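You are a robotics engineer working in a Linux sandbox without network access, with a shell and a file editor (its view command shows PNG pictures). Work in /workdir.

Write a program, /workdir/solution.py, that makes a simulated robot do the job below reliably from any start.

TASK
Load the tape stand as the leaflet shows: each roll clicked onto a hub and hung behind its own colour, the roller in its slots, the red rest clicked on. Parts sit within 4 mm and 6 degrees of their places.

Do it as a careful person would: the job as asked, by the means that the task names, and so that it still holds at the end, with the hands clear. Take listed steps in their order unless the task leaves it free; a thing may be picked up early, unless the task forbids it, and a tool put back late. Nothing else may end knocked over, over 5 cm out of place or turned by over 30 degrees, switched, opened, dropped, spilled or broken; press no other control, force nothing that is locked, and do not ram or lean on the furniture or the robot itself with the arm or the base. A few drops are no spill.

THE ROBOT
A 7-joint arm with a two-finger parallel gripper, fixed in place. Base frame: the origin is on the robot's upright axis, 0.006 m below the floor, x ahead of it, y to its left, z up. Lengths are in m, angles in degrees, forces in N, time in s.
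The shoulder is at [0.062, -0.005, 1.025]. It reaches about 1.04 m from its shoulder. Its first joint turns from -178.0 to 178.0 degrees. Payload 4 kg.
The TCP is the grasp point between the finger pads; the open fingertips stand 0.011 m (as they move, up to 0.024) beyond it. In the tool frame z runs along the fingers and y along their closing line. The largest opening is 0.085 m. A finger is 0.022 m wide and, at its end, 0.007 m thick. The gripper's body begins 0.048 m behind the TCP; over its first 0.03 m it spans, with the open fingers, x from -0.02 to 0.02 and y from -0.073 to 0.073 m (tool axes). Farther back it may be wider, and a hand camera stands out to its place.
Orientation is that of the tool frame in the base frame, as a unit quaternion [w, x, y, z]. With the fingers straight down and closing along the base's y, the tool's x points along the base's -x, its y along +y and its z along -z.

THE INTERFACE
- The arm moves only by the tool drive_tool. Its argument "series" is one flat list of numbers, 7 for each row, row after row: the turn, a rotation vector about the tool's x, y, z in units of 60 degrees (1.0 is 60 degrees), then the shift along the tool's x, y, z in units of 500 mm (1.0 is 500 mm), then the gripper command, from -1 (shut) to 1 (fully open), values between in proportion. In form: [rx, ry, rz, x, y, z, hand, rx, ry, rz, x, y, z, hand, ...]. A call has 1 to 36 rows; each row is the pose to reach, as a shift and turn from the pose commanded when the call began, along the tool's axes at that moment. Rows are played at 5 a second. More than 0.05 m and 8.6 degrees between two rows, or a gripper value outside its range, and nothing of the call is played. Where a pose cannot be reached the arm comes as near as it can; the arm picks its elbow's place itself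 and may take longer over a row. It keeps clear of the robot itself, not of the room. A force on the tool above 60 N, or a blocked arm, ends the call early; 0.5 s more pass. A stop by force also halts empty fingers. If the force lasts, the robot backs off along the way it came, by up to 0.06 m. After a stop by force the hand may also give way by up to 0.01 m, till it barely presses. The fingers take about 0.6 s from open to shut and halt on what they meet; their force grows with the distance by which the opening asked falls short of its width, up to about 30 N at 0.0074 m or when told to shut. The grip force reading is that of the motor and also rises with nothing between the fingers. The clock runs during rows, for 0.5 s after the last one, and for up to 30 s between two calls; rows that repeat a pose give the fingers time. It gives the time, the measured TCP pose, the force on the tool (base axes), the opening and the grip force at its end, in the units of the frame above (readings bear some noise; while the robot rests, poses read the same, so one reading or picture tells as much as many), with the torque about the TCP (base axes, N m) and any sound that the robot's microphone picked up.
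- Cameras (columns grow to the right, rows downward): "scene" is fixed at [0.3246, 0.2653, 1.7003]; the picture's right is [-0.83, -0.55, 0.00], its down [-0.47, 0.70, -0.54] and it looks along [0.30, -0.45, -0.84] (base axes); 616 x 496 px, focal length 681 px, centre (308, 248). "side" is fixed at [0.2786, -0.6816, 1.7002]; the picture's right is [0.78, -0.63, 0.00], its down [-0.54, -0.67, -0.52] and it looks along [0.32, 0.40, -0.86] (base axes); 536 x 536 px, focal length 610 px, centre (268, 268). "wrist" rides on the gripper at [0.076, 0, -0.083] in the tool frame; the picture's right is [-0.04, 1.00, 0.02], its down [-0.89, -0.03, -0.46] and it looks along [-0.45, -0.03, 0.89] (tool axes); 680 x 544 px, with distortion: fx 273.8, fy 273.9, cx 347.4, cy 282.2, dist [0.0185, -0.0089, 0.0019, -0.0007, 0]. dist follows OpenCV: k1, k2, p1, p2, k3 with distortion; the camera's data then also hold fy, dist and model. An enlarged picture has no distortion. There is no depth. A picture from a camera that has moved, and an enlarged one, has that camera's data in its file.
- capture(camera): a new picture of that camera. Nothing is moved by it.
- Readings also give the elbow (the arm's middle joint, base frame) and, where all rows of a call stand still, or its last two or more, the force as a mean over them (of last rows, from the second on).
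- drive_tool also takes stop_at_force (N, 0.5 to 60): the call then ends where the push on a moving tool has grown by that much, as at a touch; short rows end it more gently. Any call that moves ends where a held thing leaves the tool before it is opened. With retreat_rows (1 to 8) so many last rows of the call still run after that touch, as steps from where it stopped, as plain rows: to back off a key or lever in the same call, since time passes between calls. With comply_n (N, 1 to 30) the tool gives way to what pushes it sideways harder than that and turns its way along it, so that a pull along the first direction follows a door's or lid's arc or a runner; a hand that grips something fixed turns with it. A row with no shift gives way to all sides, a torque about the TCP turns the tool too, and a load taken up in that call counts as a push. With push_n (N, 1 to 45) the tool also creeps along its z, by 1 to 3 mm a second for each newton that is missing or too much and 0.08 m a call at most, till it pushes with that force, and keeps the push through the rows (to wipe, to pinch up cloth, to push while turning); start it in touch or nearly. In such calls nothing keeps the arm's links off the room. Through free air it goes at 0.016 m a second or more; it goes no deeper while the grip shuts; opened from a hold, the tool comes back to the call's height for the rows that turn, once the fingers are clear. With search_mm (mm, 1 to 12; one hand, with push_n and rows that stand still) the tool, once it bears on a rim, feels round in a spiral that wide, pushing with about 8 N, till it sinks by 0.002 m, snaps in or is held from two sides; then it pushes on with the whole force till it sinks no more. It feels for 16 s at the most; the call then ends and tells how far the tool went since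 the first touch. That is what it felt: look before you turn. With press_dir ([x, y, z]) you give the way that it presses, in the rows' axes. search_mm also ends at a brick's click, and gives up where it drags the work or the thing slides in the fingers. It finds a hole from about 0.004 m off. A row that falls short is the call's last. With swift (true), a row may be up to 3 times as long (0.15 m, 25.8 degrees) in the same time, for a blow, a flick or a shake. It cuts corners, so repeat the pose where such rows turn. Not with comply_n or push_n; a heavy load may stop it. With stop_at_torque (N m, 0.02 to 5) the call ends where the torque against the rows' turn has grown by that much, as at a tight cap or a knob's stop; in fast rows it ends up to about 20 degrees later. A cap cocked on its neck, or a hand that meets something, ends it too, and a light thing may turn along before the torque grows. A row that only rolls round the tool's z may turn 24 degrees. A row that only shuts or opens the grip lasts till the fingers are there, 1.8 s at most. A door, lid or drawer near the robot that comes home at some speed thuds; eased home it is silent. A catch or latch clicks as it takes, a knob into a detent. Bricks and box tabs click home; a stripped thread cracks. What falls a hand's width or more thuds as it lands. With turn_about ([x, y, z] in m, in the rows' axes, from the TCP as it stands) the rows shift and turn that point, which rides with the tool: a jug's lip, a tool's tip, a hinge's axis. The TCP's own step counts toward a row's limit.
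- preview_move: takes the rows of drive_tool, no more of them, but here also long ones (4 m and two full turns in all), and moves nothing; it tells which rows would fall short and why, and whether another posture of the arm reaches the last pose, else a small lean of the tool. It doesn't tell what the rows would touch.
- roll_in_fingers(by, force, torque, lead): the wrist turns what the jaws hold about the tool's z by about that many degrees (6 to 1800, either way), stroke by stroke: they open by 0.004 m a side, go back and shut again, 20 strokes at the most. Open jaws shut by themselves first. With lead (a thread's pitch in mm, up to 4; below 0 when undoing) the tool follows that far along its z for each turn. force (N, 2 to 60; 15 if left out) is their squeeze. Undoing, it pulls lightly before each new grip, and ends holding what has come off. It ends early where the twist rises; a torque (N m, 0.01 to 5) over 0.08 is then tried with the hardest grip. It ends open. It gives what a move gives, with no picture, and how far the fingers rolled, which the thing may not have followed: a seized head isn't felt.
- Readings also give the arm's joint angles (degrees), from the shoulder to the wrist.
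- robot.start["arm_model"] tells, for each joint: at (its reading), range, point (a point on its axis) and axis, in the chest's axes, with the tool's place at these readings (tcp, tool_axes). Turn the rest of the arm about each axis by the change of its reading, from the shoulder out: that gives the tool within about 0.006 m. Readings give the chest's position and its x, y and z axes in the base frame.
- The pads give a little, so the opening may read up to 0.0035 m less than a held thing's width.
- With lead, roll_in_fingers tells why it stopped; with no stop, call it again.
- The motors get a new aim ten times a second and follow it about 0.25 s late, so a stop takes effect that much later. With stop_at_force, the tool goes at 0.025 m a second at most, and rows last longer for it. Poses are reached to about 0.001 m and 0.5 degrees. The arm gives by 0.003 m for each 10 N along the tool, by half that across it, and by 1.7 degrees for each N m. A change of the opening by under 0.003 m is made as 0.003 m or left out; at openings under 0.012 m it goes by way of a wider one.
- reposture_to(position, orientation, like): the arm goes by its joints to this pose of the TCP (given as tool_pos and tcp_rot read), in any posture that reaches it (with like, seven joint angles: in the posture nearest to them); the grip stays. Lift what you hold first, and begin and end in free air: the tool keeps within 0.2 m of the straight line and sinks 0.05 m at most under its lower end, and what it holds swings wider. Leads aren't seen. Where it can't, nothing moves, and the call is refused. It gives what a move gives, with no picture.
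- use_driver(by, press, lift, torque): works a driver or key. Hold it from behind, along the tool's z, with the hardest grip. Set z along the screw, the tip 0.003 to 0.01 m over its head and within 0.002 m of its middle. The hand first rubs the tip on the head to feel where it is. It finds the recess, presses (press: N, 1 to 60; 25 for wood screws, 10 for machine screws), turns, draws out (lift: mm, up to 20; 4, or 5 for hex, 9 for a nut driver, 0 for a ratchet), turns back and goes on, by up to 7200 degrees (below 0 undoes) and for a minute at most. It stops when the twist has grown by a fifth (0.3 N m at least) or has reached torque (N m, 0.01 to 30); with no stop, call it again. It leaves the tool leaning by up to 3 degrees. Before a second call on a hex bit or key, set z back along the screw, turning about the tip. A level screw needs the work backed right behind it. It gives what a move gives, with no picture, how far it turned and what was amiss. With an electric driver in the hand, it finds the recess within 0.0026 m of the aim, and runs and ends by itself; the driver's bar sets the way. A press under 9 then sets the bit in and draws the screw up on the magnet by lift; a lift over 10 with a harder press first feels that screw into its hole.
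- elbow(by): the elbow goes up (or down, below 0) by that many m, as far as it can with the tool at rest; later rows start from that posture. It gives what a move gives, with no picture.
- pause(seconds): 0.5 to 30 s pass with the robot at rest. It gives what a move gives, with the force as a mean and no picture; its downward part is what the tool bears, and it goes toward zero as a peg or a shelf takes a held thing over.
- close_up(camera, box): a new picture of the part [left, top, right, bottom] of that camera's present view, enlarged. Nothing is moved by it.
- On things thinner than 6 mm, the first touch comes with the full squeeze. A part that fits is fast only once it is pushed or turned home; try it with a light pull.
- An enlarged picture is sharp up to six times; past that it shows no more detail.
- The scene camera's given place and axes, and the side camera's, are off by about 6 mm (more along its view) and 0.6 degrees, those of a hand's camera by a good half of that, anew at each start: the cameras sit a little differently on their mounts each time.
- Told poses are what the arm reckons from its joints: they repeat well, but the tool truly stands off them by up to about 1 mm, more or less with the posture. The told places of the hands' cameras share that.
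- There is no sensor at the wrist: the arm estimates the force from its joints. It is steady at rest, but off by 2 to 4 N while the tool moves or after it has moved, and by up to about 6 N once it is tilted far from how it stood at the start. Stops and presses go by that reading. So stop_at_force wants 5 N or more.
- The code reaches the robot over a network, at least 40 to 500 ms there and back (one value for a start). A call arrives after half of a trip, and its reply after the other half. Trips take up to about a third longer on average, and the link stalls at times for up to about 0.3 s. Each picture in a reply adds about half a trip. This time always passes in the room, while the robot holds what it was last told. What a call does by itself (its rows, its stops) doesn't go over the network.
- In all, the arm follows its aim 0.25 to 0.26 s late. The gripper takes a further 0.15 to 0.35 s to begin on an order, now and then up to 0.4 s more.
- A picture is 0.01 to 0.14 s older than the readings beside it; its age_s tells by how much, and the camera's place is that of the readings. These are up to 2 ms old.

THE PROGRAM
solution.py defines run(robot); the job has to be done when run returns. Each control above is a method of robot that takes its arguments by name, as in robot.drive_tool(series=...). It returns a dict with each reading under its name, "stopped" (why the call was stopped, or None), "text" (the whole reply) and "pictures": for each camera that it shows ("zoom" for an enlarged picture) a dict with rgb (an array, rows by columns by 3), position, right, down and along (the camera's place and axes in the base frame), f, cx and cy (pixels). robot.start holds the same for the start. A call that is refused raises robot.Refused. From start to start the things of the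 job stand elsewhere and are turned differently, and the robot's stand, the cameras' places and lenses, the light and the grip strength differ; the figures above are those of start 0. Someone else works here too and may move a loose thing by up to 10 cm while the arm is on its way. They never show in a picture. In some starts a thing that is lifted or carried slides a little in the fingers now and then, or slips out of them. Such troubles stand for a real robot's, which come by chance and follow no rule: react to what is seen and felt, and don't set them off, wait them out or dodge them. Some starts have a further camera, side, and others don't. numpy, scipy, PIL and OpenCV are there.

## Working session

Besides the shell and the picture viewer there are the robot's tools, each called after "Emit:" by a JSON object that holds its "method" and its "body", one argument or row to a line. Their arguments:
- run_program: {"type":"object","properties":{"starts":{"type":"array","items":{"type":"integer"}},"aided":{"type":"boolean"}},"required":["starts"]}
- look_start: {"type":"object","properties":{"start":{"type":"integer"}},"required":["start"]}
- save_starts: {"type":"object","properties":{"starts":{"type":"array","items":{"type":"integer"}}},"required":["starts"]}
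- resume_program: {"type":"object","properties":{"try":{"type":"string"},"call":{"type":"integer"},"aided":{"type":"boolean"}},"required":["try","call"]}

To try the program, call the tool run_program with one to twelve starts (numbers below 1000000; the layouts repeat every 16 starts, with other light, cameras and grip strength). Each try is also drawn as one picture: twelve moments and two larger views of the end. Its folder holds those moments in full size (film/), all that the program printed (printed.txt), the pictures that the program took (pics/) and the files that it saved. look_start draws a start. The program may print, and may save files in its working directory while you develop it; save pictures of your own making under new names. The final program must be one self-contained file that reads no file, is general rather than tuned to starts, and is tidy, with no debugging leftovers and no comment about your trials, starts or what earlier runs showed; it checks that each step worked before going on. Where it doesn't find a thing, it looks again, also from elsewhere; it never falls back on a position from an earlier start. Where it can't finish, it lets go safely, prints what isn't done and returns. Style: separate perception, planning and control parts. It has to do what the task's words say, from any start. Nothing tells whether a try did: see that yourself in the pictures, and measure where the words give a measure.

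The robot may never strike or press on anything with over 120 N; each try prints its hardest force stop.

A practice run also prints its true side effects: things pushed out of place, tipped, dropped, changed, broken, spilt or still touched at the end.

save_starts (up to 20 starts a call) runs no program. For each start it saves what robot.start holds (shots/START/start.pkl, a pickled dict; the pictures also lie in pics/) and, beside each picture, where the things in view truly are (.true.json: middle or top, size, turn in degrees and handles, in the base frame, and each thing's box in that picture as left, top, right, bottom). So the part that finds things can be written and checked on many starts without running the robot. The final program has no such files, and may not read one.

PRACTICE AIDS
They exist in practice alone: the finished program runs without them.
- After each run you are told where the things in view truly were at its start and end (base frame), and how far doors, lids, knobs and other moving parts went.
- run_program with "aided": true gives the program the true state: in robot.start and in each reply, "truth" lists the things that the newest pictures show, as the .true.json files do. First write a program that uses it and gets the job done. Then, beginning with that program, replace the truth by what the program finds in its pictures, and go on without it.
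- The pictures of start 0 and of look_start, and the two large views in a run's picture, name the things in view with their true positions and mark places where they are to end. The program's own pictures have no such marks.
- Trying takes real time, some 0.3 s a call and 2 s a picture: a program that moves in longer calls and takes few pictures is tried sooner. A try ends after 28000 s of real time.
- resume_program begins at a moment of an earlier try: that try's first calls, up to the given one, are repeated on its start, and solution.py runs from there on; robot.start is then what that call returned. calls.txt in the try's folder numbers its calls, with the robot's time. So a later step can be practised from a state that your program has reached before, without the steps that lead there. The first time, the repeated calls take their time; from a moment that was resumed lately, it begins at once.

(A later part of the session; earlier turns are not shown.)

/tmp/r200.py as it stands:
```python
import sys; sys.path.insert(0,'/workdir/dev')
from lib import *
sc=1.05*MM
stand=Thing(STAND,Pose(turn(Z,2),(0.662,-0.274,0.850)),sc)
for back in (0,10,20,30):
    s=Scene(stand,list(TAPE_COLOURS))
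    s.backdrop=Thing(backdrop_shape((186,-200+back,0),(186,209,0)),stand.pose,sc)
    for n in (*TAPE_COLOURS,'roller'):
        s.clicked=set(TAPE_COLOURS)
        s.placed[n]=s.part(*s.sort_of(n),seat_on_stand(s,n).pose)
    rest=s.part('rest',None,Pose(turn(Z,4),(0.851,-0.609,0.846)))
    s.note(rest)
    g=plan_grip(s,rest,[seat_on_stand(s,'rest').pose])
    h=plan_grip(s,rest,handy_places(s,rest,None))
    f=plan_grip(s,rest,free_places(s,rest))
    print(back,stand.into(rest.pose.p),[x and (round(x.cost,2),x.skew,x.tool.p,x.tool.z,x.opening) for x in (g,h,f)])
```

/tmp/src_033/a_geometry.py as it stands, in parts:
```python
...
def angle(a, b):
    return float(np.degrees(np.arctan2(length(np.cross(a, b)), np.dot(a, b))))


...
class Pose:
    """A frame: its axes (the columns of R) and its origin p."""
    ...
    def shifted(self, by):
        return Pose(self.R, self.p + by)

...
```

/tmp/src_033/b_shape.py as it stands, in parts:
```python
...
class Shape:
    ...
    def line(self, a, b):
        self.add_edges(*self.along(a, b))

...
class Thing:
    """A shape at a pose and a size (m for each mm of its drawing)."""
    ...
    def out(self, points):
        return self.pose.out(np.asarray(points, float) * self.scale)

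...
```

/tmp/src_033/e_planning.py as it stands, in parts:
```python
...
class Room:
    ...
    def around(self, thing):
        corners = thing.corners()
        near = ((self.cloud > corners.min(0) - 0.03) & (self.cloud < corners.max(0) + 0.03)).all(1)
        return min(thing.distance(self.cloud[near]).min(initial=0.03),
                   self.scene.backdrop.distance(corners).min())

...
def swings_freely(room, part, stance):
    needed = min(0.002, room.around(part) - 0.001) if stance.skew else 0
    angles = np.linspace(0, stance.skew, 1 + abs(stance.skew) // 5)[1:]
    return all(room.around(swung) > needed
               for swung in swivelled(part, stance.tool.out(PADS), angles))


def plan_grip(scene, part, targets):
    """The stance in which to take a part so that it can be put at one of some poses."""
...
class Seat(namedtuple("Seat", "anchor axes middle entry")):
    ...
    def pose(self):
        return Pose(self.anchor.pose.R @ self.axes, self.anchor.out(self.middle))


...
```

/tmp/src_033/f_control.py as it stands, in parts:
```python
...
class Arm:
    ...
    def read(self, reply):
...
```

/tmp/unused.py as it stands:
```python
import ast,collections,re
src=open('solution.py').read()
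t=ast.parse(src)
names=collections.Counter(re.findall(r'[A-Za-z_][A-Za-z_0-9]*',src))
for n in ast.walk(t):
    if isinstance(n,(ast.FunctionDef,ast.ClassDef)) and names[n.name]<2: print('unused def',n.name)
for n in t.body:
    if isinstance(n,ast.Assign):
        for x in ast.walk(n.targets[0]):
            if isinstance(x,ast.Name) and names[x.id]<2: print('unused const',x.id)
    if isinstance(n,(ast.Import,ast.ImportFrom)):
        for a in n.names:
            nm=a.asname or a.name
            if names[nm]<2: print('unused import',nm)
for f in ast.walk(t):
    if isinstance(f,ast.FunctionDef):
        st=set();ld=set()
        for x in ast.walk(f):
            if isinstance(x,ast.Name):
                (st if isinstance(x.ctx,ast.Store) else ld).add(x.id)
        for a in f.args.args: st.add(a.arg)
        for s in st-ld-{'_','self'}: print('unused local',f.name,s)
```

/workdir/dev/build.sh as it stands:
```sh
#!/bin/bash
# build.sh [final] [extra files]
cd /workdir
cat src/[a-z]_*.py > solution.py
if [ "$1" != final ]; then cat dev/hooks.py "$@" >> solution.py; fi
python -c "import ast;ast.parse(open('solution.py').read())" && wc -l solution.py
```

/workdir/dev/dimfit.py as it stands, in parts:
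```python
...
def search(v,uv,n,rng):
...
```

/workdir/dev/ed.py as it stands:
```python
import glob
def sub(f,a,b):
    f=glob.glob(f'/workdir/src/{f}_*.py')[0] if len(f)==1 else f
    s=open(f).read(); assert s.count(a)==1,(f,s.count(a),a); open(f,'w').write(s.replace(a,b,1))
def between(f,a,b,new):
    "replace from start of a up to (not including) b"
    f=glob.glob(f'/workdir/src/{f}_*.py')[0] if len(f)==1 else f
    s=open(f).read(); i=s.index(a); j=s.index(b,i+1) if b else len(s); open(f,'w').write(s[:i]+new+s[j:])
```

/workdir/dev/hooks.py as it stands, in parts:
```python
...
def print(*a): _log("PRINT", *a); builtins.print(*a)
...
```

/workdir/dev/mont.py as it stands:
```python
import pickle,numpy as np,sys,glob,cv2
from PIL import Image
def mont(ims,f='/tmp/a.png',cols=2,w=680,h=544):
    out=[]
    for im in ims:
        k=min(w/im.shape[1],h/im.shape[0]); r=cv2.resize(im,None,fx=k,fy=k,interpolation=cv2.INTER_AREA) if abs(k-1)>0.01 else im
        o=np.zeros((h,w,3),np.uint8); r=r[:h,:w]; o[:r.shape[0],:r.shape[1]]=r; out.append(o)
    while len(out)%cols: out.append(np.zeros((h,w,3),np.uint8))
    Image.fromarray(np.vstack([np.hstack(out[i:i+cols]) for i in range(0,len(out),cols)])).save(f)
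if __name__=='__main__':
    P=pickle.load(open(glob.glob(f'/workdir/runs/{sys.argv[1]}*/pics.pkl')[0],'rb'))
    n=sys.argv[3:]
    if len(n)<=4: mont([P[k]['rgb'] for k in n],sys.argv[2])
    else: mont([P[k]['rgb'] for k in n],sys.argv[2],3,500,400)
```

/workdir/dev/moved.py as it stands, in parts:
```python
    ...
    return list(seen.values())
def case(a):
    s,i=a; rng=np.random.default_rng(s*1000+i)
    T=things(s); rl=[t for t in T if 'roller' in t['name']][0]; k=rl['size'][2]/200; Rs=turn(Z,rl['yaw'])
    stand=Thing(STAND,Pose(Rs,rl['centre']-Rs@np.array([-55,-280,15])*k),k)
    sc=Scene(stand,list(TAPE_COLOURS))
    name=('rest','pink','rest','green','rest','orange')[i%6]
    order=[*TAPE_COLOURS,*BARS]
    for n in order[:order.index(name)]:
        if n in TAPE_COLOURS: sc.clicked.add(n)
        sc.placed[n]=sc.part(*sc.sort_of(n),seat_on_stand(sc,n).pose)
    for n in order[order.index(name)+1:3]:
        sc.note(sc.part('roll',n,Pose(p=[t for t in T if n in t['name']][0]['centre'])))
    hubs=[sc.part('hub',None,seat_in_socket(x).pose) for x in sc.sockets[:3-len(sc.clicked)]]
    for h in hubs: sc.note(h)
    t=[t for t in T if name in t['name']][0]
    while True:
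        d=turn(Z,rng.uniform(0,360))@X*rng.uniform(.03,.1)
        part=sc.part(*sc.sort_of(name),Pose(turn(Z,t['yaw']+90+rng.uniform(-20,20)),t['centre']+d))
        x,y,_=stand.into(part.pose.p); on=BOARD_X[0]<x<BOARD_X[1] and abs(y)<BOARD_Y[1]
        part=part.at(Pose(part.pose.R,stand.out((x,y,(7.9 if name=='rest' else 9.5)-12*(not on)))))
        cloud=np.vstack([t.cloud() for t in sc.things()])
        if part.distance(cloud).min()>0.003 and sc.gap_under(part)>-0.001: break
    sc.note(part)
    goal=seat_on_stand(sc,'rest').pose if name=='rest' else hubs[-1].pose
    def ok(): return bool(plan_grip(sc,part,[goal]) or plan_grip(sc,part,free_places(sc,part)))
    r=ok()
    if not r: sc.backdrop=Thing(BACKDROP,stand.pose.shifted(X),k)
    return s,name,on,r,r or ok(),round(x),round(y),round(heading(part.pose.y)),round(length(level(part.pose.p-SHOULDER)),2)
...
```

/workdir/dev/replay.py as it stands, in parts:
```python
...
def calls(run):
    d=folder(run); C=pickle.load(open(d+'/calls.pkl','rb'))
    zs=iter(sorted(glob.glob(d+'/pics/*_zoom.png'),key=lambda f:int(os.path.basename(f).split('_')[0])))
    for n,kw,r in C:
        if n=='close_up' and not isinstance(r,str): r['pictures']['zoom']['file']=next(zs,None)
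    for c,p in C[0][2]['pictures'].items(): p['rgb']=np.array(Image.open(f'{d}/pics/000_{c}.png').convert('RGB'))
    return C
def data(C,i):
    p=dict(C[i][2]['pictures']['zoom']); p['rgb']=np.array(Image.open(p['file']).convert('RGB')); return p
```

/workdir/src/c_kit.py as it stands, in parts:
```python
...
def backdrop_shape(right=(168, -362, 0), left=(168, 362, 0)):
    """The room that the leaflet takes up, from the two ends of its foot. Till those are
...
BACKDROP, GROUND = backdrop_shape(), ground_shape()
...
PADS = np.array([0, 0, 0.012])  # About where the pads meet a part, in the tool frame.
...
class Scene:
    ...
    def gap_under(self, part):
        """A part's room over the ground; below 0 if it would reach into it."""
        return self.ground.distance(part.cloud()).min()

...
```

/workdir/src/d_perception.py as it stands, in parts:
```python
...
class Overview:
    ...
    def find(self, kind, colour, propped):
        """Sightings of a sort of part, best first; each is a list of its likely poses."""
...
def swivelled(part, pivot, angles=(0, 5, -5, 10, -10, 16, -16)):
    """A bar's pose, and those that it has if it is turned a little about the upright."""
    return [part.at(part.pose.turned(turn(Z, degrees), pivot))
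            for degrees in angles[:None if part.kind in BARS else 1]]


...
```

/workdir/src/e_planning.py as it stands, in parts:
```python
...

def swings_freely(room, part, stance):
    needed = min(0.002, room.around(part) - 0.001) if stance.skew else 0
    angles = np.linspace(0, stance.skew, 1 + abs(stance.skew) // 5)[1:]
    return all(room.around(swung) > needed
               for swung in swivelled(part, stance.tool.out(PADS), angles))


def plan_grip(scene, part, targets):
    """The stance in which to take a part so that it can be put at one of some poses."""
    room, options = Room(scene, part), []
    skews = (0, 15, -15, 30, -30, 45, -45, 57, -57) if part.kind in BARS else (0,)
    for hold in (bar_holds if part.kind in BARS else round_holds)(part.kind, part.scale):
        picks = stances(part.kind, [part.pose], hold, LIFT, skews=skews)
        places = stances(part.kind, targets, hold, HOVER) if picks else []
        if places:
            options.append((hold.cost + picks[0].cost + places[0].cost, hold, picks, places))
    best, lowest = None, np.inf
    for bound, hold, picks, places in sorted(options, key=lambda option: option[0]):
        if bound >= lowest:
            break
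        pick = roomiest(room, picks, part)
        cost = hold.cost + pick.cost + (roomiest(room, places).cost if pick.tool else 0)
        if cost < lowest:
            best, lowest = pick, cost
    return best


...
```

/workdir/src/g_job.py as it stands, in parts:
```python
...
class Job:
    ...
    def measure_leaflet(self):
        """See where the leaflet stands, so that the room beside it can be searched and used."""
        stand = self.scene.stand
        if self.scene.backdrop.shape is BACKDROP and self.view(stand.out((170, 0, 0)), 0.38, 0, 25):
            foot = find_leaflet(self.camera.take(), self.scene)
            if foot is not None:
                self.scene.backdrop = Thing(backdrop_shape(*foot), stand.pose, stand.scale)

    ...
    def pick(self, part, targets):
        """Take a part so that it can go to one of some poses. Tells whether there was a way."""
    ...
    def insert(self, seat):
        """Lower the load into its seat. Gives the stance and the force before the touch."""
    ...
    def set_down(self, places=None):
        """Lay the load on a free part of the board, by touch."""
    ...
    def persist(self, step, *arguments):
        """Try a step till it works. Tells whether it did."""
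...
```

```bash
cd /workdir && dev/build.sh final && python /tmp/unused.py; awk 'length>100 {print FILENAME": "FNR}' solution.py
```

```text
2140 solution.py
unused def run
unused def __matmul__
```

Emit:
{"method": "run_program", "body": {
  "starts": [200]
}}

```text
start 200: the program ran to its end; ended at 478 s after 292 calls; force stops 0; side effects: none; picture: runs/034_start200/film.png
truly, at the start (base frame, m): tape hub middle [0.61, -0.077, 0.876], turned -88.0 degrees; tape hub middle [0.608, 0.012, 0.876], turned -88.0 degrees; tape hub middle [0.605, 0.101, 0.876], turned -175.0 degrees; guide roller middle [0.613, -0.569, 0.865], turned 2.0 degrees; pink marking tape roll middle [0.718, 0.022, 0.86], turned -125.0 degrees; green marking tape roll middle [0.72, 0.098, 0.86], turned -116.0 degrees; orange marking tape roll middle [0.723, -0.08, 0.86], turned -74.0 degrees; red tape rest middle [0.733, -0.629, 0.858], turned 99.0 degrees; tape stand base middle [0.662, -0.274, 0.884], turned -88.0 degrees; tape stand parts board middle [0.678, -0.274, 0.85], turned -88.0 degrees
truly, at the end (base frame, m): tape hub middle [0.71, -0.34, 0.908], turned -178.0 degrees; tape hub middle [0.708, -0.273, 0.908], turned -178.0 degrees; tape hub middle [0.705, -0.206, 0.908], turned -178.0 degrees; guide roller middle [0.649, -0.275, 0.894], turned 2.0 degrees; pink marking tape roll middle [0.705, -0.206, 0.908], turned 2.0 degrees; green marking tape roll middle [0.708, -0.273, 0.908], turned -178.0 degrees; orange marking tape roll middle [0.71, -0.34, 0.908], turned 2.0 degrees; red tape rest middle [0.615, -0.276, 0.898], turned 91.0 degrees; tape stand base middle [0.662, -0.274, 0.884], turned -88.0 degrees; tape stand parts board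 middle [0.678, -0.274, 0.85], turned -88.0 degrees; tape stand leaflet middle [0.948, -0.258, 0.981], turned -88.0 degrees
The tape stand is loaded.
```

```bash
cd /workdir && cat dev/only_rest.py; echo ---; cat dev/hooks.py | head -70; echo ---; cat dev/sum.sh
```

```text
def _only(self):
    self.arm.line(self.arm.tool.shifted(0.1 * Z))
    self.persist(self.measure_stand); sc = self.scene
    sc.clicked |= set(TAPE_COLOURS)
    for n in (*TAPE_COLOURS, "roller"): sc.placed[n] = sc.part(*sc.sort_of(n), seat_on_stand(sc, n).pose)
    self.ATTEMPTS = 4
    print(self.persist(self.fit_part, "rest"))
Job.do = _only
_run2 = run
def run(robot):
    robot.start["pictures"] = robot.capture(camera="wrist")["pictures"]
    _run2(robot)
---

# ---------------- dev hooks ----------------
import pickle, time, traceback
np.set_printoptions(precision=1, suppress=True, linewidth=200)
_G = {"job": None, "truth": {}, "n": 0, "t": 0}
_L = []
import builtins
def _log(*a): _L.append(" ".join(map(str, (f"[{_G['n']} {_G['t']:.0f}s]", *a))))
def print(*a): _log("PRINT", *a); builtins.print(*a)
def _d(t):
    if t is None: return "None"
    sc = _G["job"].scene
    a = axis_of(t); p = t.pose.p * 1e3
    if sc: p = sc.stand.pose.into(t.pose.p) * 1e3; a = sc.stand.pose.R.T @ a
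    s = f"{t.kind or 'fix'}/{t.colour or ''} {p} tilt {angle(a, Z):.1f} hd {heading(a):.1f}"
    if t.kind == "rest": s += f" up {angle(t.pose.z, Z):.1f}"
    T = [x for x in _G["truth"] or [] if t.name and t.name in x["name"]]
    if T:
        x = min(T, key=lambda x: length(t.pose.p - x["centre"]))
        s += f" ERR {(t.pose.p - x['centre']) * 1e3} Ttilt {x.get('tilt')}"
    return s
def _th(t): return t and (t.kind, t.colour, t.pose.matrix())
def _state():
    j = _G["job"]; sc = j.scene
    return dict(cor=j.camera.correction.matrix(), br=j.camera.bracket.matrix(), tool=j.arm.tool.matrix(), opening=j.arm.opening, load=_th(j.arm.load),
                who=[f.name for f in traceback.extract_stack()[-9:-3] if f.name != "g"],
                scene=sc and dict(stand=sc.stand.pose.matrix(), scale=sc.scale, loose=[_th(t) for t in sc.loose], placed=[_th(t) for t in sc.placed.values()], mounted=set(sc.clicked)))
class _Rec:
    def __init__(s, robot):
        s._r = robot; s.start = robot.start; s.Refused = robot.Refused; s.calls = [("start", {}, s._strip(robot.start))]
    def _strip(s, r):
        r = dict(r); r["pictures"] = {k: {a: b for a, b in v.items() if a != "rgb"} for k, v in (r.get("pictures") or {}).items()}; return r
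    def __getattr__(s, name):
        def call(**kw):
            _G["n"] += 1
            try: r = getattr(s._r, name)(**kw)
            except s.Refused as e:
                s.calls.append((name, kw, str(e))); _log("REFUSED", name, e); raise
            s.calls.append((name, kw, s._strip(r)))
            if name == "close_up": s.calls[-1][2]["state"] = _state()
            _G["t"] = r.get("t", _G["t"])
            if r.get("pictures"): _G["truth"] = r.get("truth")
            else:
                ex = [l for l in r["text"].split("\n") if l and not l.startswith(("t:", "tool_pos", "tcp_rot", "contact_f", "wrist_t", "grip_", "joint", "elbow", "chest", "mean", "force"))]
                ex = [l for l in ex if not re.match(r"(played|done|moved|ok)", l, re.I)]
                if r.get("stopped") or any(w in r["text"] for w in ("heard", "reach", "short")): _log("NOTE", name, [e[:70] for e in ex], "F", r["contact_force"], "w", r["grip_width"])
            return r
        return call
def _wrap(owner, name, after, before=None):
    f = owner[name] if isinstance(owner, dict) else getattr(owner, name)
    def g(*a, **k):
        if before: before(*a, **k)
        t = time.process_time(); r = f(*a, **k); _G["cpu"] = time.process_time() - t
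        if after: after(r, *a, **k)
        return r
    if isinstance(owner, dict): owner[name] = g
    else: setattr(owner, name, g)
def _st(s):
    if s is None: return "None"
    return f"cost {s.cost:.1f} tilt {angle(s.tool.z, -Z):.0f} camhd {heading(s.tool.x):.0f} hold {s.hold.hand.p * 1e3} open {s.opening * 1e3:.0f} skew {s.skew} q {joints_for(s.tool.matrix())[0].round()} cpu {_G['cpu']:.1f}"
_g = globals()
def _fit(r, thing, pic, *a, **k): _G["fit"] = r; _G["pic"] = pic
_wrap(_g, "fit", _fit)
_wrap(_g, "best_fit", lambda r, g, *a, **k: _G.update(fit=r))
_wrap(_g, "calibrate", lambda r, s: _log("calib", len(s), f"sup {_G['fit'].support:.2f}", r[0].pose.p * 1e3, f"scale {r[0].scale * 1e3:.4f}", r[1].p * 1e3, turn_of(r[1].R), f"worst {r[2]:.2f}"))
_wrap(_g, "identify", lambda r, g, *a, **k: _G["job"].robot.calls[-1][2]["state"].update(guesses=[_th(t) for t in g], found=_th(r)) or _log("identify", "OK" if r else "no", len(g), f"sup {_G['fit'].support:.2f}", _d(r or _G["fit"].thing), f"cpu {_G['cpu']:.1f}"))
for _n in ("plan_grip", "plan_tamping"): _wrap(_g, _n, lambda r, *a, _n=_n, **k: _log(_n, _st(r)))
_wrap(_g, "plan_placing", lambda r, *a, **k: (r is None or len(a) < 5 or a[4] is None) and _log("plan_placing", _st(r)))
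_wrap(_g, "plan_route", lambda r, sc, *a: (r is None or _G["cpu"] > 2) and _log("route", r and [round(tool_for(q).p[2] - sc.stand.pose.p[2], 3) for q in r], f"cpu {_G['cpu']:.1f}"))
def _lb(j, *a): _G["load"] = j.arm.load
---
#!/bin/bash
# sum.sh RUNPREFIX : setbacks with the line before
for d in /workdir/runs/$1*; do echo "== $(basename $d) $(tail -1 $d/log.txt)"; grep -B${2:-1} -E "Trying|Traceback|Not done" $d/log.txt | grep -v '^--' | head -${3:-10} | cut -c1-170; done
```

```bash
cd /workdir && echo '_wrap(_g, "find_leaflet", lambda r, *a: _log("leaflet", None if r is None else r.tolist()))' > /tmp/lf.py && cat /tmp/lf.py >> dev/hooks.py && sed -i 's/self.ATTEMPTS = 4/self.ATTEMPTS = 6/' dev/only_rest.py && dev/build.sh dev/only_rest.py
```

```text
2247 solution.py
```

Emit:
{"method": "resume_program", "body": {
  "try": "033_start200",
  "call": 265
}}

```text
start 200: the program ran to its end; ended at 652 s after 93 calls; force stops 0; side effects: none; picture: runs/035_start200/film.png
truly, at the start (base frame, m): tape hub middle [0.61, -0.077, 0.876], turned -88.0 degrees; tape hub middle [0.608, 0.012, 0.876], turned -88.0 degrees; tape hub middle [0.605, 0.101, 0.876], turned -175.0 degrees; guide roller middle [0.613, -0.569, 0.865], turned 2.0 degrees; pink marking tape roll middle [0.718, 0.022, 0.86], turned -125.0 degrees; green marking tape roll middle [0.72, 0.098, 0.86], turned -116.0 degrees; orange marking tape roll middle [0.723, -0.08, 0.86], turned -74.0 degrees; red tape rest middle [0.733, -0.629, 0.858], turned 99.0 degrees; tape stand base middle [0.662, -0.274, 0.884], turned -88.0 degrees; tape stand parts board middle [0.678, -0.274, 0.85], turned -88.0 degrees
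truly, at the end (base frame, m): tape hub middle [0.709, -0.34, 0.908], turned 2.0 degrees; tape hub middle [0.708, -0.272, 0.909], turned -178.0 degrees; tape hub middle [0.705, -0.205, 0.908], turned -178.0 degrees; guide roller middle [0.649, -0.275, 0.894], turned 2.0 degrees; pink marking tape roll middle [0.705, -0.205, 0.908], turned 2.0 degrees; green marking tape roll middle [0.708, -0.272, 0.909], turned -178.0 degrees; orange marking tape roll middle [0.709, -0.34, 0.908], turned 2.0 degrees; red tape rest middle [0.939, -0.564, 0.846], turned 130.0 degrees; tape stand leaflet middle [0.949, -0.256, 0.981], turned -88.0 degrees; tape stand base middle [0.662, -0.274, 0.884], turned -88.0 degrees; tape stand parts board middle [0.678, -0.274, 0.85], turned -88.0 degrees
Trying again: the rest could not go to its seat as it lay.
Trying again: the rest is not where it was.
Trying again: the rest is not where it was.
Trying again: the rest could not go to its seat as it lay.
Trying again: the rest could not go to its seat as it lay.
Trying again: the rest could not go to its seat as it lay.
False
```

```bash
cd /workdir && grep -v calib runs/035_start200/log.txt | cut -c1-210 | head -50
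```

```text
[21 505s] === STEP rest
[27 516s] identify OK 4 sup 0.93 rest/ [ 180.2 -339.    -4.3] tilt 90.0 hd -87.3 up 0.0 cpu 0.2
[27 516s] surveyed ['rest'] cpu 0.7
[27 516s] plan_grip None
[27 516s] plan_grip None
[27 516s] plan_grip None
[30 522s] leaflet [[190, -204, -11], [186, 216, -11]]
[30 522s] PRINT Trying again: the rest could not go to its seat as it lay.
[30 522s] === STEP rest
[35 530s] identify OK 4 sup 0.95 rest/ [ 180.  -340.1   -4.3] tilt 90.0 hd -87.3 up 0.0 cpu 0.2
[35 530s] surveyed ['rest'] cpu 0.7
[35 530s] plan_grip cost 7.5 tilt 48 camhd -29 hold [ -0.  -73.3  21. ] open 85 skew 57 q [-37.  76.  -0.  22. -10.  34.  14.] cpu 0.5
[39 541s] identify OK 7 sup 0.95 rest/ [ 180.1 -339.    -4.3] tilt 90.0 hd -87.3 up 0.0 cpu 0.2
[43 547s] feel [ 0.1 -0.8 -0.4] 0.30deg F [ 0.1 -0.9 -0.3]
[44 550s] closed 0.0 F [-1.4 -0.1  7.9]
[46 554s] plan_grip cost 1.5 tilt 54 camhd -29 hold [ -0.  -53.1  16.9] open 33 skew 0 q [-37.  78.  -0.  24. -15.  25.  18.] cpu 0.5
[51 560s] identify no 7 sup -0.98 rest/ [ 235.  -309.8   -4.3] tilt 90.0 hd -33.2 up 0.0 cpu 1.4
[51 560s] PRINT Trying again: the rest is not where it was.
[51 560s] === STEP rest
[58 572s] identify OK 24 sup 0.95 rest/ [ 208.  -327.5   -4.3] tilt 90.0 hd -73.4 up 0.0 cpu 0.2
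[58 572s] surveyed ['rest'] cpu 3.9
[58 572s] plan_grip cost 6.0 tilt 54 camhd -27 hold [ -0.  -53.1  16.9] open 72 skew 45 q [-37.  79.  -0.  23. -19.  26.  23.] cpu 0.5
[63 588s] identify OK 7 sup 0.96 rest/ [ 208.6 -326.6   -4.3] tilt 90.0 hd -73.4 up 0.0 cpu 0.2
[67 594s] feel [-0.7  0.7 -0.5] 0.23deg F [-0.5  0.6 -1.3]
[68 596s] NOTE drive_tool ['stopped in row 1: the held thing left the tool; the commanded pose is '] F [-0.1, -1.2, -0.5] w 0.0
[68 596s] closed 0.0 F [-0.1 -1.2 -0.5]
[70 599s] plan_grip cost 1.5 tilt 54 camhd -27 hold [ -0.  -53.1  16.9] open 33 skew 0 q [-37.  79.  -0.  23. -19.  26.  23.] cpu 0.5
[73 602s] identify no 7 sup -0.94 rest/ [ 240.3 -304.7   -4.1] tilt 90.0 hd -27.2 up 0.0 cpu 1.6
[73 602s] PRINT Trying again: the rest is not where it was.
[73 602s] === STEP rest
[80 615s] identify OK 24 sup 0.92 rest/ [ 269.5 -297.7   -4.3] tilt 90.0 hd 128.3 up 0.0 cpu 0.3
[80 615s] surveyed ['rest'] cpu 4.5
[80 615s] plan_grip None
[80 615s] plan_grip None
[80 615s] plan_grip None
[80 615s] PRINT Trying again: the rest could not go to its seat as it lay.
[80 615s] === STEP rest
[87 634s] identify OK 24 sup 0.96 rest/ [ 269.8 -296.5   -4.3] tilt 90.0 hd 128.4 up 0.0 cpu 0.2
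[87 634s] surveyed ['rest'] cpu 4.8
[87 634s] plan_grip None
[87 634s] plan_grip None
[87 634s] plan_grip None
[87 634s] PRINT Trying again: the rest could not go to its seat as it lay.
[87 634s] === STEP rest
[92 648s] identify OK 24 sup 0.94 rest/ [ 269.6 -297.3   -4.3] tilt 90.0 hd 128.4 up 0.0 cpu 0.2
[92 648s] surveyed ['rest'] cpu 4.3
[92 648s] plan_grip None
[92 648s] plan_grip None
[92 648s] plan_grip None
[92 648s] PRINT Trying again: the rest could not go to its seat as it lay.
```

```bash
cd /workdir/dev && cat replay.py | head -20; cat > /tmp/v.py <<'EOF'
import sys; sys.path.insert(0,'/workdir/dev')
from lib import *
C=calls('035_start200')
idx=[i for i,c in enumerate(C) if c[0]=='close_up']
print(idx)
mont([np.asarray(data(C,i)['rgb']) for i in (30,39,51,57,63,73)],'/tmp/a.png',3,500,400)
for i in range(42,47): print(i,C[i][0],C[i][2]['tool_pos'],C[i][2]['contact_force'],C[i][2]['grip_width'])
EOF
OMP_NUM_THREADS=1 python /tmp/v.py
```

```text
"""replay(run, upto): re-run the try's own program on its recorded replies up to a call; gives its namespace and job."""
import pickle,glob,sys,numpy as np,os,io,contextlib
from PIL import Image
class Stop(BaseException): pass
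class Refused(Exception): pass
def folder(run): return glob.glob(f'/workdir/runs/{run}')[0]
def calls(run):
    d=folder(run); C=pickle.load(open(d+'/calls.pkl','rb'))
    zs=iter(sorted(glob.glob(d+'/pics/*_zoom.png'),key=lambda f:int(os.path.basename(f).split('_')[0])))
    for n,kw,r in C:
        if n=='close_up' and not isinstance(r,str): r['pictures']['zoom']['file']=next(zs,None)
    for c,p in C[0][2]['pictures'].items(): p['rgb']=np.array(Image.open(f'{d}/pics/000_{c}.png').convert('RGB'))
    return C
def data(C,i):
    p=dict(C[i][2]['pictures']['zoom']); p['rgb']=np.array(Image.open(p['file']).convert('RGB')); return pTraceback (most recent call last):
  File "/tmp/v.py", line 3, in <module>
    C=calls('035_start200')
  File "/workdir/dev/replay.py", line 12, in calls
    for c,p in C[0][2]['pictures'].items(): p['rgb']=np.array(Image.open(f'{d}/pics/000_{c}.png').convert('RGB'))
                                                              ~~~~~~~~~~^^^^^^^^^^^^^^^^^^^^^^^^^
    fp = builtins.open(filename, "rb")
FileNotFoundError: [Errno 2] No such file or directory: '/workdir/runs/035_start200/pics/000_wrist.png'
```

View /tmp/a.png

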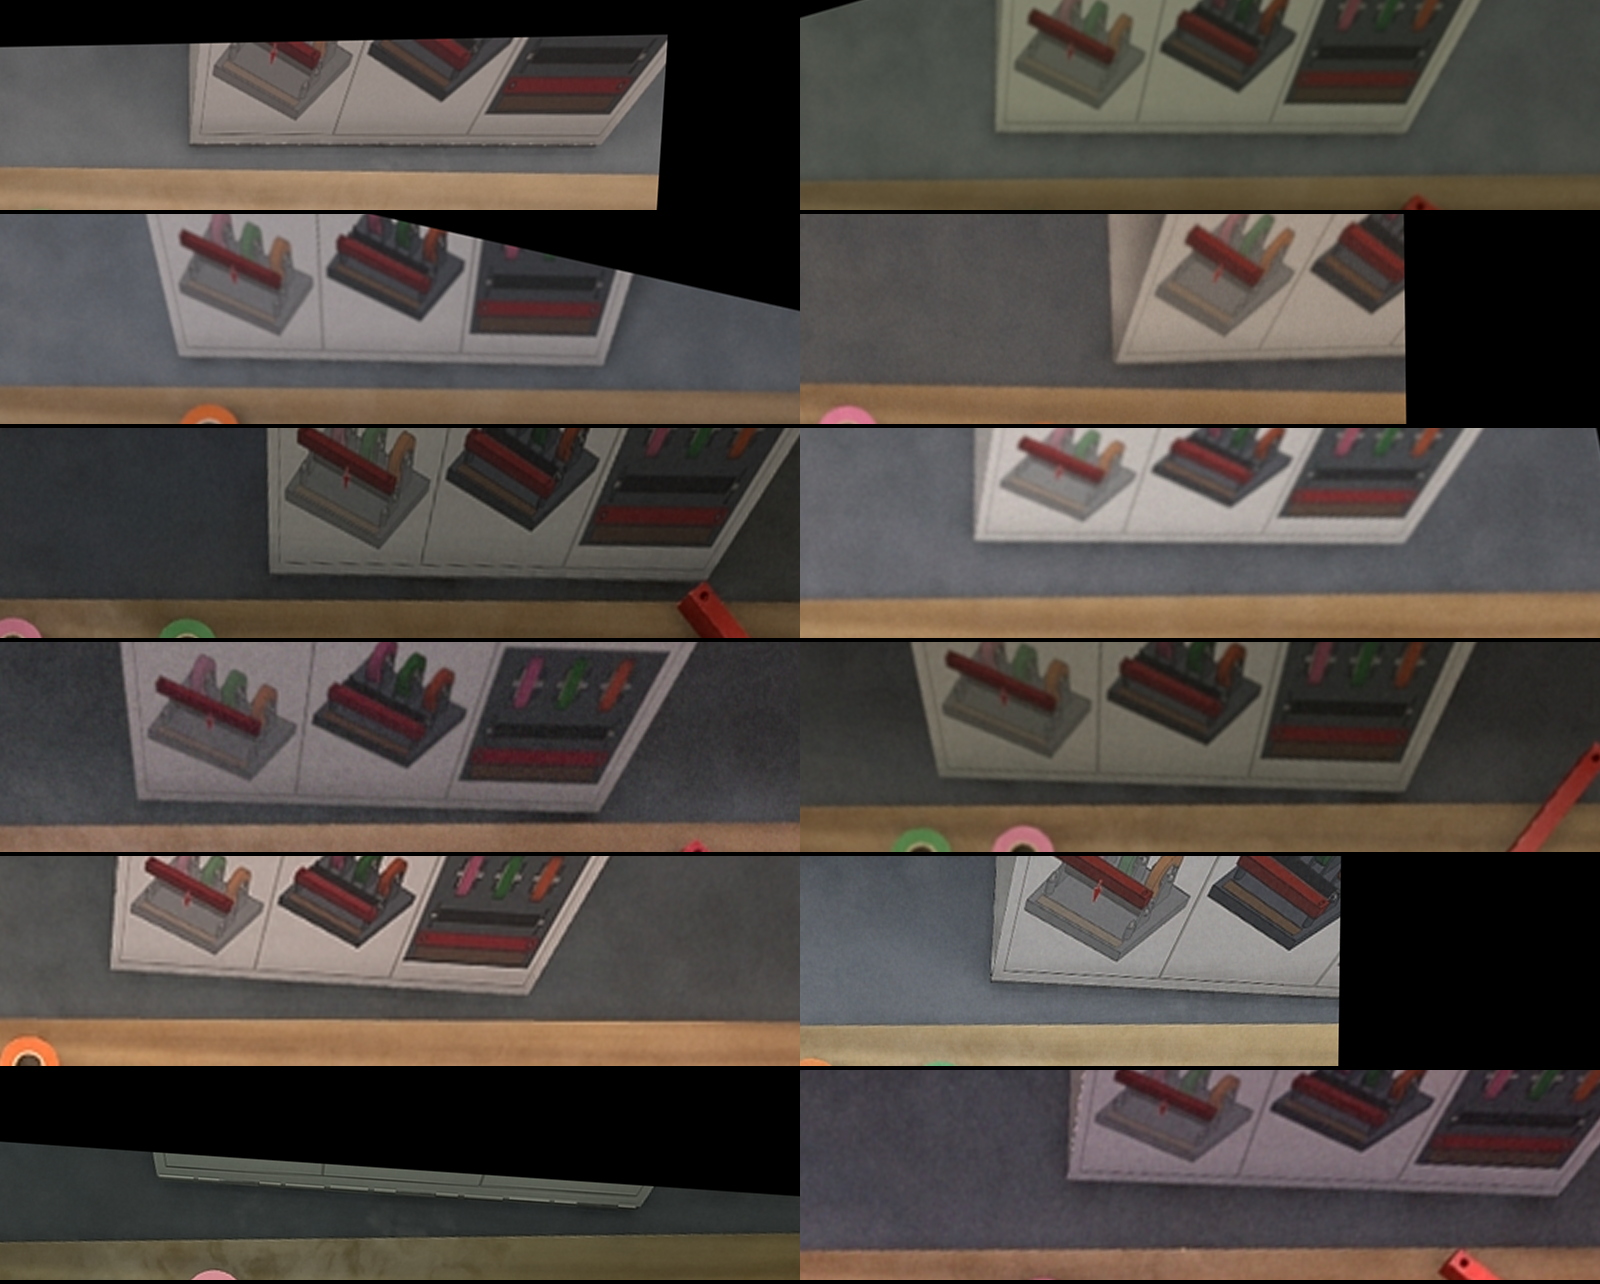

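```bash
cd /workdir/dev && sed -i "/for c,p in C\[0\]\[2\]\['pictures'\]/d" replay.py && ls ../runs/035_start200/pics | head -4 && cat > /tmp/v.py <<'EOF'
import sys; sys.path.insert(0,'/workdir/dev')
from lib import *
C=calls('035_start200')
idx=[i for i,c in enumerate(C) if c[0]=='close_up']
print(idx,len(glob.glob('/workdir/runs/035_start200/pics/*zoom.png')))
mont([np.asarray(data(C,i)['rgb']) for i in (30,39,51,57,63,73) if i in idx],'/tmp/a.png',3,450,360)
for i in (43,44,45,67,68): print(i,C[i][0],C[i][2]['tool_pos'],C[i][2]['contact_force'],C[i][2]['grip_width'])
EOF
OMP_NUM_THREADS=1 python /tmp/v.py
```

```text
308_wrist.json
308_wrist.png
314_zoom.json
314_zoom.png
[5, 6, 9, 13, 17, 21, 26, 27, 30, 34, 35, 39, 51, 57, 58, 63, 73, 79, 80, 86, 87, 91, 92] 23
43 drive_tool [0.8384, -0.5412, 0.8673] [0.1, -0.9, -0.3] 0.0852
44 drive_tool [0.8403, -0.5413, 0.8796] [-1.4, -0.1, 7.9] 0.0
45 drive_tool [0.8406, -0.5412, 0.8793] [-1.0, -1.0, -1.3] 0.0852
67 drive_tool [0.8561, -0.5494, 0.8632] [-0.5, 0.6, -1.3] 0.0723
68 drive_tool [0.8576, -0.549, 0.8659] [-0.1, -1.2, -0.5] 0.0
```

View /tmp/a.png

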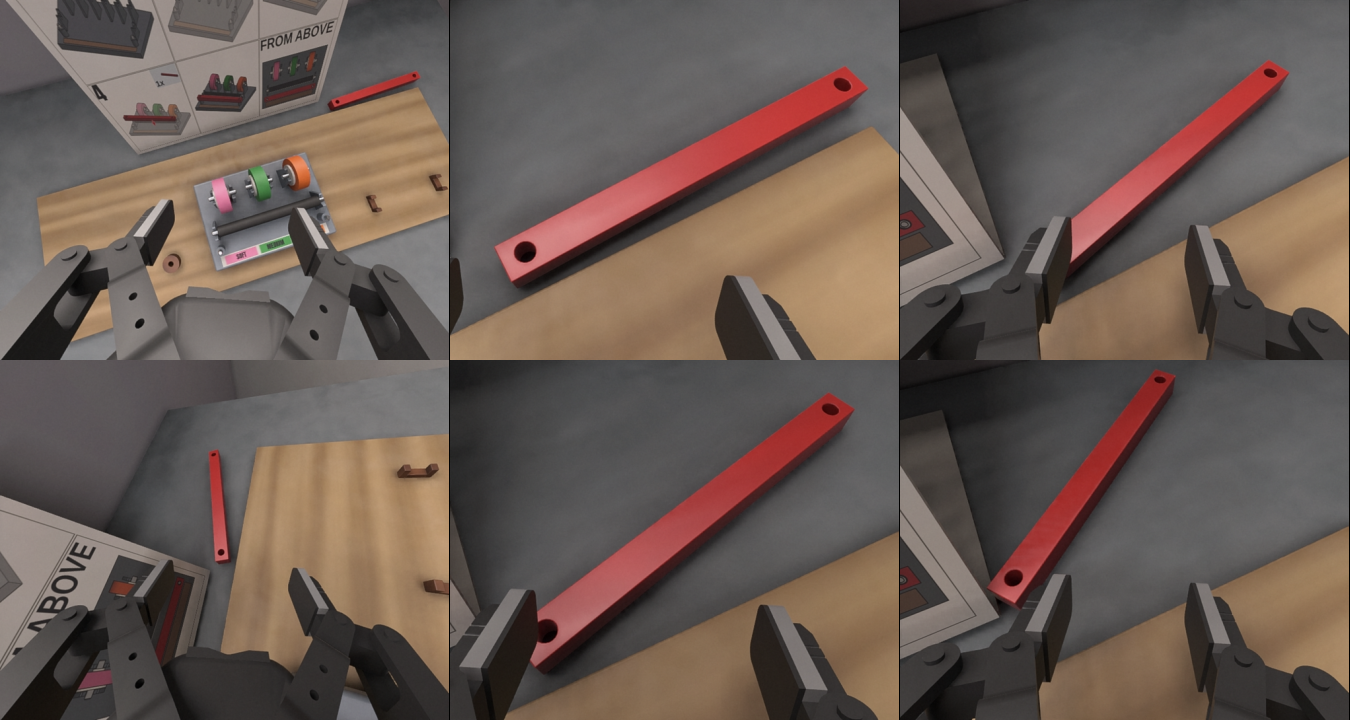

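```bash
cd /workdir/dev && python - <<'EOF'
import glob,re,collections
R=collections.defaultdict(list)
for f in sorted(glob.glob('../runs/0*/log.txt')):
    last=None
    for l in open(f):
        m=re.search(r'plan_grip cost.*tilt (\d+).*hold \[(.*?)\].*skew (-?\d+)',l)
        if m: last=(abs(int(m[3])),int(m[1]))
        m=re.search(r'closed ([\d.]+)',l)
        if m and last and last[0]: R[last].append(round(float(m[1]))); last=None
for k in sorted(R): print('skew,lean',k,R[k])
EOF
python - <<'EOF'
s=open('moved.py').read()
s=s.replace("name=('rest','pink','rest','green','rest','orange')[i%6]","name='rest'")
i=s.index("    def ok()")
s=s[:i]+'''    g=plan_grip(sc,part,[goal])
    return g and (abs(g.skew),round(angle(g.tool.z,-Z)))
if __name__=='__main__':
    import collections
    with Pool(2) as p: R=p.map(case,[(s,i) for s in range(16) for i in range(int(sys.argv[1]))],4)
    c=collections.Counter(R); print(len(R),'none',c.pop(None,0),sorted(c.items()))
'''
open('moved2.py','w').write(s)
EOF
OMP_NUM_THREADS=1 python moved2.py 20
```

```text
skew,lean (15, 5) [16, 16]
skew,lean (15, 20) [19]
skew,lean (15, 21) [17]
skew,lean (15, 30) [16, 17, 16]
skew,lean (15, 40) [16, 16]
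skew,lean (15, 50) [18]
skew,lean (15, 54) [19, 18, 19, 19, 17]
skew,lean (30, 30) [18, 16, 0, 16, 16, 20, 16]
skew,lean (30, 40) [17, 19, 17, 16, 16, 18, 17, 16, 18, 17, 18, 17, 19, 17]
skew,lean (45, 20) [0]
skew,lean (45, 50) [18, 19, 18]
skew,lean (45, 54) [20, 18, 18, 0]
skew,lean (57, 48) [18, 19, 0]
320 none 4 [((0, 10), 21), ((0, 20), 37), ((0, 30), 41), ((0, 40), 32), ((0, 48), 8), ((0, 54), 7), ((0, 60), 3), ((15, 10), 1), ((15, 20), 4), ((15, 30), 6), ((15, 40), 18), ((15, 48), 5), ((15, 54), 5), ((15, 60), 2), ((30, 30), 14), ((30, 40), 18), ((30, 48), 4), ((30, 54), 13), ((30, 60), 5), ((45, 30), 6), ((45, 40), 17), ((45, 48), 8), ((45, 54), 10), ((45, 60), 5), ((57, 30), 1), ((57, 40), 10), ((57, 48), 5), ((57, 54), 7), ((57, 60), 3)]
```

```bash
cd /workdir/dev && python - <<'EOF'
from ed import *
between('e','def swings_freely(','def plan_grip','''def swings_freely(room, part, stance):
    if not stance.skew:
        return True
    beside = min(0.002, room.around(part) - 0.001)
    under = min(0, room.scene.gap_under(part)) - 0.003
    angles = np.linspace(0, stance.skew, 1 + abs(stance.skew) // 5)[1:]
    return all(room.around(swung) > beside and room.scene.gap_under(swung) > under
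               for swung in swivelled(part, stance.tool.out(PADS), angles))


''')
s=open('moved.py').read()
s=s.replace("sc.backdrop=Thing(BACKDROP,stand.pose.shifted(X),k)","f=FEET[s]; sc.backdrop=Thing(backdrop_shape((*f[:2],0),(*f[2:],0)),stand.pose,k)")
s=s.replace("def case(a):","FEET=[[192,-136,214,288],[180,-230,203,206],[194,-244,220,242],[205,-360,216,132],[190,-144,174,294],[176,-210,180,206],[208,-206,190,252],[224,-276,177,170],[192,-208,190,212],[200,-212,202,206],[184,-204,186,220],[200,-340,180,86],[186,-316,190,130],[216,-206,214,230],[167,-212,177,259],[170,-198,184,263]]\ndef case(a):")
s=s.replace("for s in range(16) for i","for s in (6,10,11,13) for i")
open('moved.py','w').write(s)
EOF
sed -i 's/for back in (0,10,20,30):/for back in (0,):/; s/(186,-200+back,0),(186,209,0)/(190,-204,0),(186,216,0)/; s/(0.851,-0.609,0.846)/stand.out((180\/1.05,-339\/1.05,-4.1))/' /tmp/r200.py; export OMP_NUM_THREADS=1; python /tmp/r200.py; python moved.py 2 36
```

```text
0 [ 171.4286 -322.8571   -4.1   ] [None, None, None]
rest on 72 ok 68 ok without backdrop 71
rest off 0 ok 0 ok without backdrop 0
roll on 67 ok 65 ok without backdrop 67
roll off 5 ok 2 ok without backdrop 2
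(6, 'green', np.True_, False, True, 150, 141, -155, 0.66)
(6, 'green', np.False_, False, False, 194, 161, -155, 0.7)
(10, 'orange', np.False_, False, False, 183, 133, -10, 0.8)
(10, 'orange', np.False_, False, False, 193, 197, -11, 0.81)
(11, 'rest', np.True_, False, True, 108, -346, -165, 0.93)
(11, 'rest', np.True_, False, True, 73, -385, -163, 0.93)
(11, 'rest', np.True_, False, False, 121, -345, -150, 0.94)
(11, 'rest', np.True_, False, True, 91, -364, -158, 0.93)
(13, 'pink', np.True_, False, True, 149, 256, -75, 0.71)
```

```bash
cd /workdir && cat > dev/behind.py <<'EOF'
_do = Job.do
def _staged(self):
    self.persist(self.measure_stand); self.measure_leaflet(); sc = self.scene
    z = sc.stand.pose.p[2]
    name, at = (("pink", (182, 150, -2.5)) if z < 0.69 else ("orange", (205, 295, -2.5)) if sc.stand.pose.p[1] > -0.02 else ("green", (146, 141, 9.5)))
    part = self.find(name)[0]; goal = [Pose(p=sc.stand.out(at))]
    print("staging", name, at, self.pick(part, goal))
    if self.arm.load: self.set_down(goal)
    self.arm.line(self.arm.tool.shifted(np.array([-0.08, 0, 0.1])))
    _do(self)
Job.do = _staged
EOF
dev/build.sh dev/behind.py
```

```text
2248 solution.py
```

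Emit:
{"method": "run_program", "body": {
  "starts": [13,10,6],
  "aided": true
}}

```text
start 13: the program ran to its end; ended at 668 s after 391 calls; force stops 0; side effects: none; picture: runs/036_start13/film.png
truly, at the start (base frame, m): tape hub middle [0.57, -0.183, 0.691], turned -102.0 degrees; tape hub middle [0.586, -0.11, 0.691], turned -102.0 degrees; tape hub middle [0.601, -0.036, 0.691], turned -102.0 degrees; guide roller middle [0.478, -0.589, 0.682], turned -12.0 degrees; pink marking tape roll middle [0.663, -0.19, 0.678], turned 124.0 degrees; green marking tape roll middle [0.691, -0.036, 0.678], turned -178.0 degrees; orange marking tape roll middle [0.683, -0.116, 0.678], turned 17.0 degrees; red tape rest middle [0.571, -0.596, 0.676], turned -98.0 degrees; tape stand base middle [0.576, -0.356, 0.698], turned -102.0 degrees; tape stand parts board middle [0.589, -0.359, 0.67], turned -102.0 degrees
truly, at the end (base frame, m): tape hub middle [0.602, -0.419, 0.719], turned -12.0 degrees; tape hub middle [0.613, -0.364, 0.719], turned -12.0 degrees; tape hub middle [0.624, -0.308, 0.719], turned -12.0 degrees; guide roller middle [0.565, -0.354, 0.706], turned -12.0 degrees; pink marking tape roll middle [0.624, -0.308, 0.719], turned 168.0 degrees; green marking tape roll middle [0.613, -0.364, 0.719], turned 168.0 degrees; orange marking tape roll middle [0.602, -0.419, 0.719], turned -12.0 degrees; red tape rest middle [0.537, -0.348, 0.71], turned -102.0 degrees; tape stand base middle [0.576, -0.356, 0.698], turned -102.0 degrees; tape stand parts board middle [0.589, -0.359, 0.67], turned -102.0 degrees; tape stand leaflet middle [0.844, -0.396, 0.775], turned -103.0 degrees
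staging pink (182, 150, -2.5) True
Trying again: the pink could not go to its seat as it lay.
Trying again: the orange slipped out of the fingers.
The tape stand is loaded.

start 10: the program ran to its end; ended at 665 s after 413 calls; force stops 0; side effects: none; picture: runs/036_start10/film.png
truly, at the start (base frame, m): tape hub middle [0.625, 0.173, 0.786], turned -80.0 degrees; tape hub middle [0.611, 0.251, 0.786], turned -80.0 degrees; tape hub middle [0.597, 0.33, 0.786], turned -5.0 degrees; guide roller middle [0.692, -0.261, 0.777], turned 10.0 degrees; pink marking tape roll middle [0.711, 0.261, 0.772], turned -103.0 degrees; green marking tape roll middle [0.685, 0.349, 0.772], turned 165.0 degrees; orange marking tape roll middle [0.75, 0.187, 0.772], turned 180.0 degrees; red tape rest middle [0.777, -0.272, 0.77], turned 69.0 degrees
truly, at the end (base frame, m): tape hub middle [0.747, -0.045, 0.815], turned 10.0 degrees; tape hub middle [0.737, 0.014, 0.815], turned -170.0 degrees; tape hub middle [0.727, 0.073, 0.815], turned 10.0 degrees; guide roller middle [0.685, 0.004, 0.802], turned 10.0 degrees; pink marking tape roll middle [0.727, 0.073, 0.815], turned -170.0 degrees; green marking tape roll middle [0.737, 0.014, 0.815], turned -170.0 degrees; orange marking tape roll middle [0.747, -0.045, 0.815], turned -170.0 degrees; red tape rest middle [0.656, -0.001, 0.806], turned -80.0 degrees; tape stand base middle [0.697, 0.006, 0.793], turned -80.0 degrees; tape stand parts board middle [0.711, 0.008, 0.763], turned -80.0 degrees; tape stand leaflet middle [0.958, 0.06, 0.877], turned -81.0 degrees
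staging orange (205, 295, -2.5) True
Trying again: the orange could not go to its seat as it lay.
The tape stand is loaded.

start 6: the program ran to its end; ended at 504 s after 318 calls; force stops 0; side effects: none; picture: runs/036_start6/film.png
truly, at the start (base frame, m): tape hub middle [0.542, 0.077, 0.696], turned -84.0 degrees; tape hub middle [0.535, 0.155, 0.696], turned -84.0 degrees; tape hub middle [0.527, 0.233, 0.696], turned -84.0 degrees; guide roller middle [0.575, -0.355, 0.687], turned 6.0 degrees; pink marking tape roll middle [0.656, 0.239, 0.682], turned -50.0 degrees; green marking tape roll middle [0.664, 0.096, 0.682], turned 40.0 degrees; orange marking tape roll middle [0.63, 0.167, 0.682], turned -158.0 degrees; red tape rest middle [0.656, -0.376, 0.681], turned -119.0 degrees; tape stand base middle [0.6, -0.093, 0.703], turned -84.0 degrees; tape stand parts board middle [0.614, -0.092, 0.674], turned -84.0 degrees
truly, at the end (base frame, m): tape hub middle [0.646, -0.148, 0.725], turned 6.0 degrees; tape hub middle [0.641, -0.089, 0.725], turned -174.0 degrees; tape hub middle [0.634, -0.03, 0.725], turned -174.0 degrees; guide roller middle [0.588, -0.095, 0.712], turned 5.0 degrees; pink marking tape roll middle [0.634, -0.03, 0.725], turned -174.0 degrees; green marking tape roll middle [0.641, -0.089, 0.725], turned 6.0 degrees; orange marking tape roll middle [0.646, -0.148, 0.725], turned -174.0 degrees; red tape rest middle [0.559, -0.097, 0.716], turned 95.0 degrees; tape stand base middle [0.6, -0.093, 0.703], turned -84.0 degrees; tape stand parts board middle [0.614, -0.092, 0.674], turned -84.0 degrees; tape stand leaflet middle [0.855, -0.04, 0.79], turned -82.0 degrees
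staging pink (182, 150, -2.5) False
The tape stand is loaded.
```

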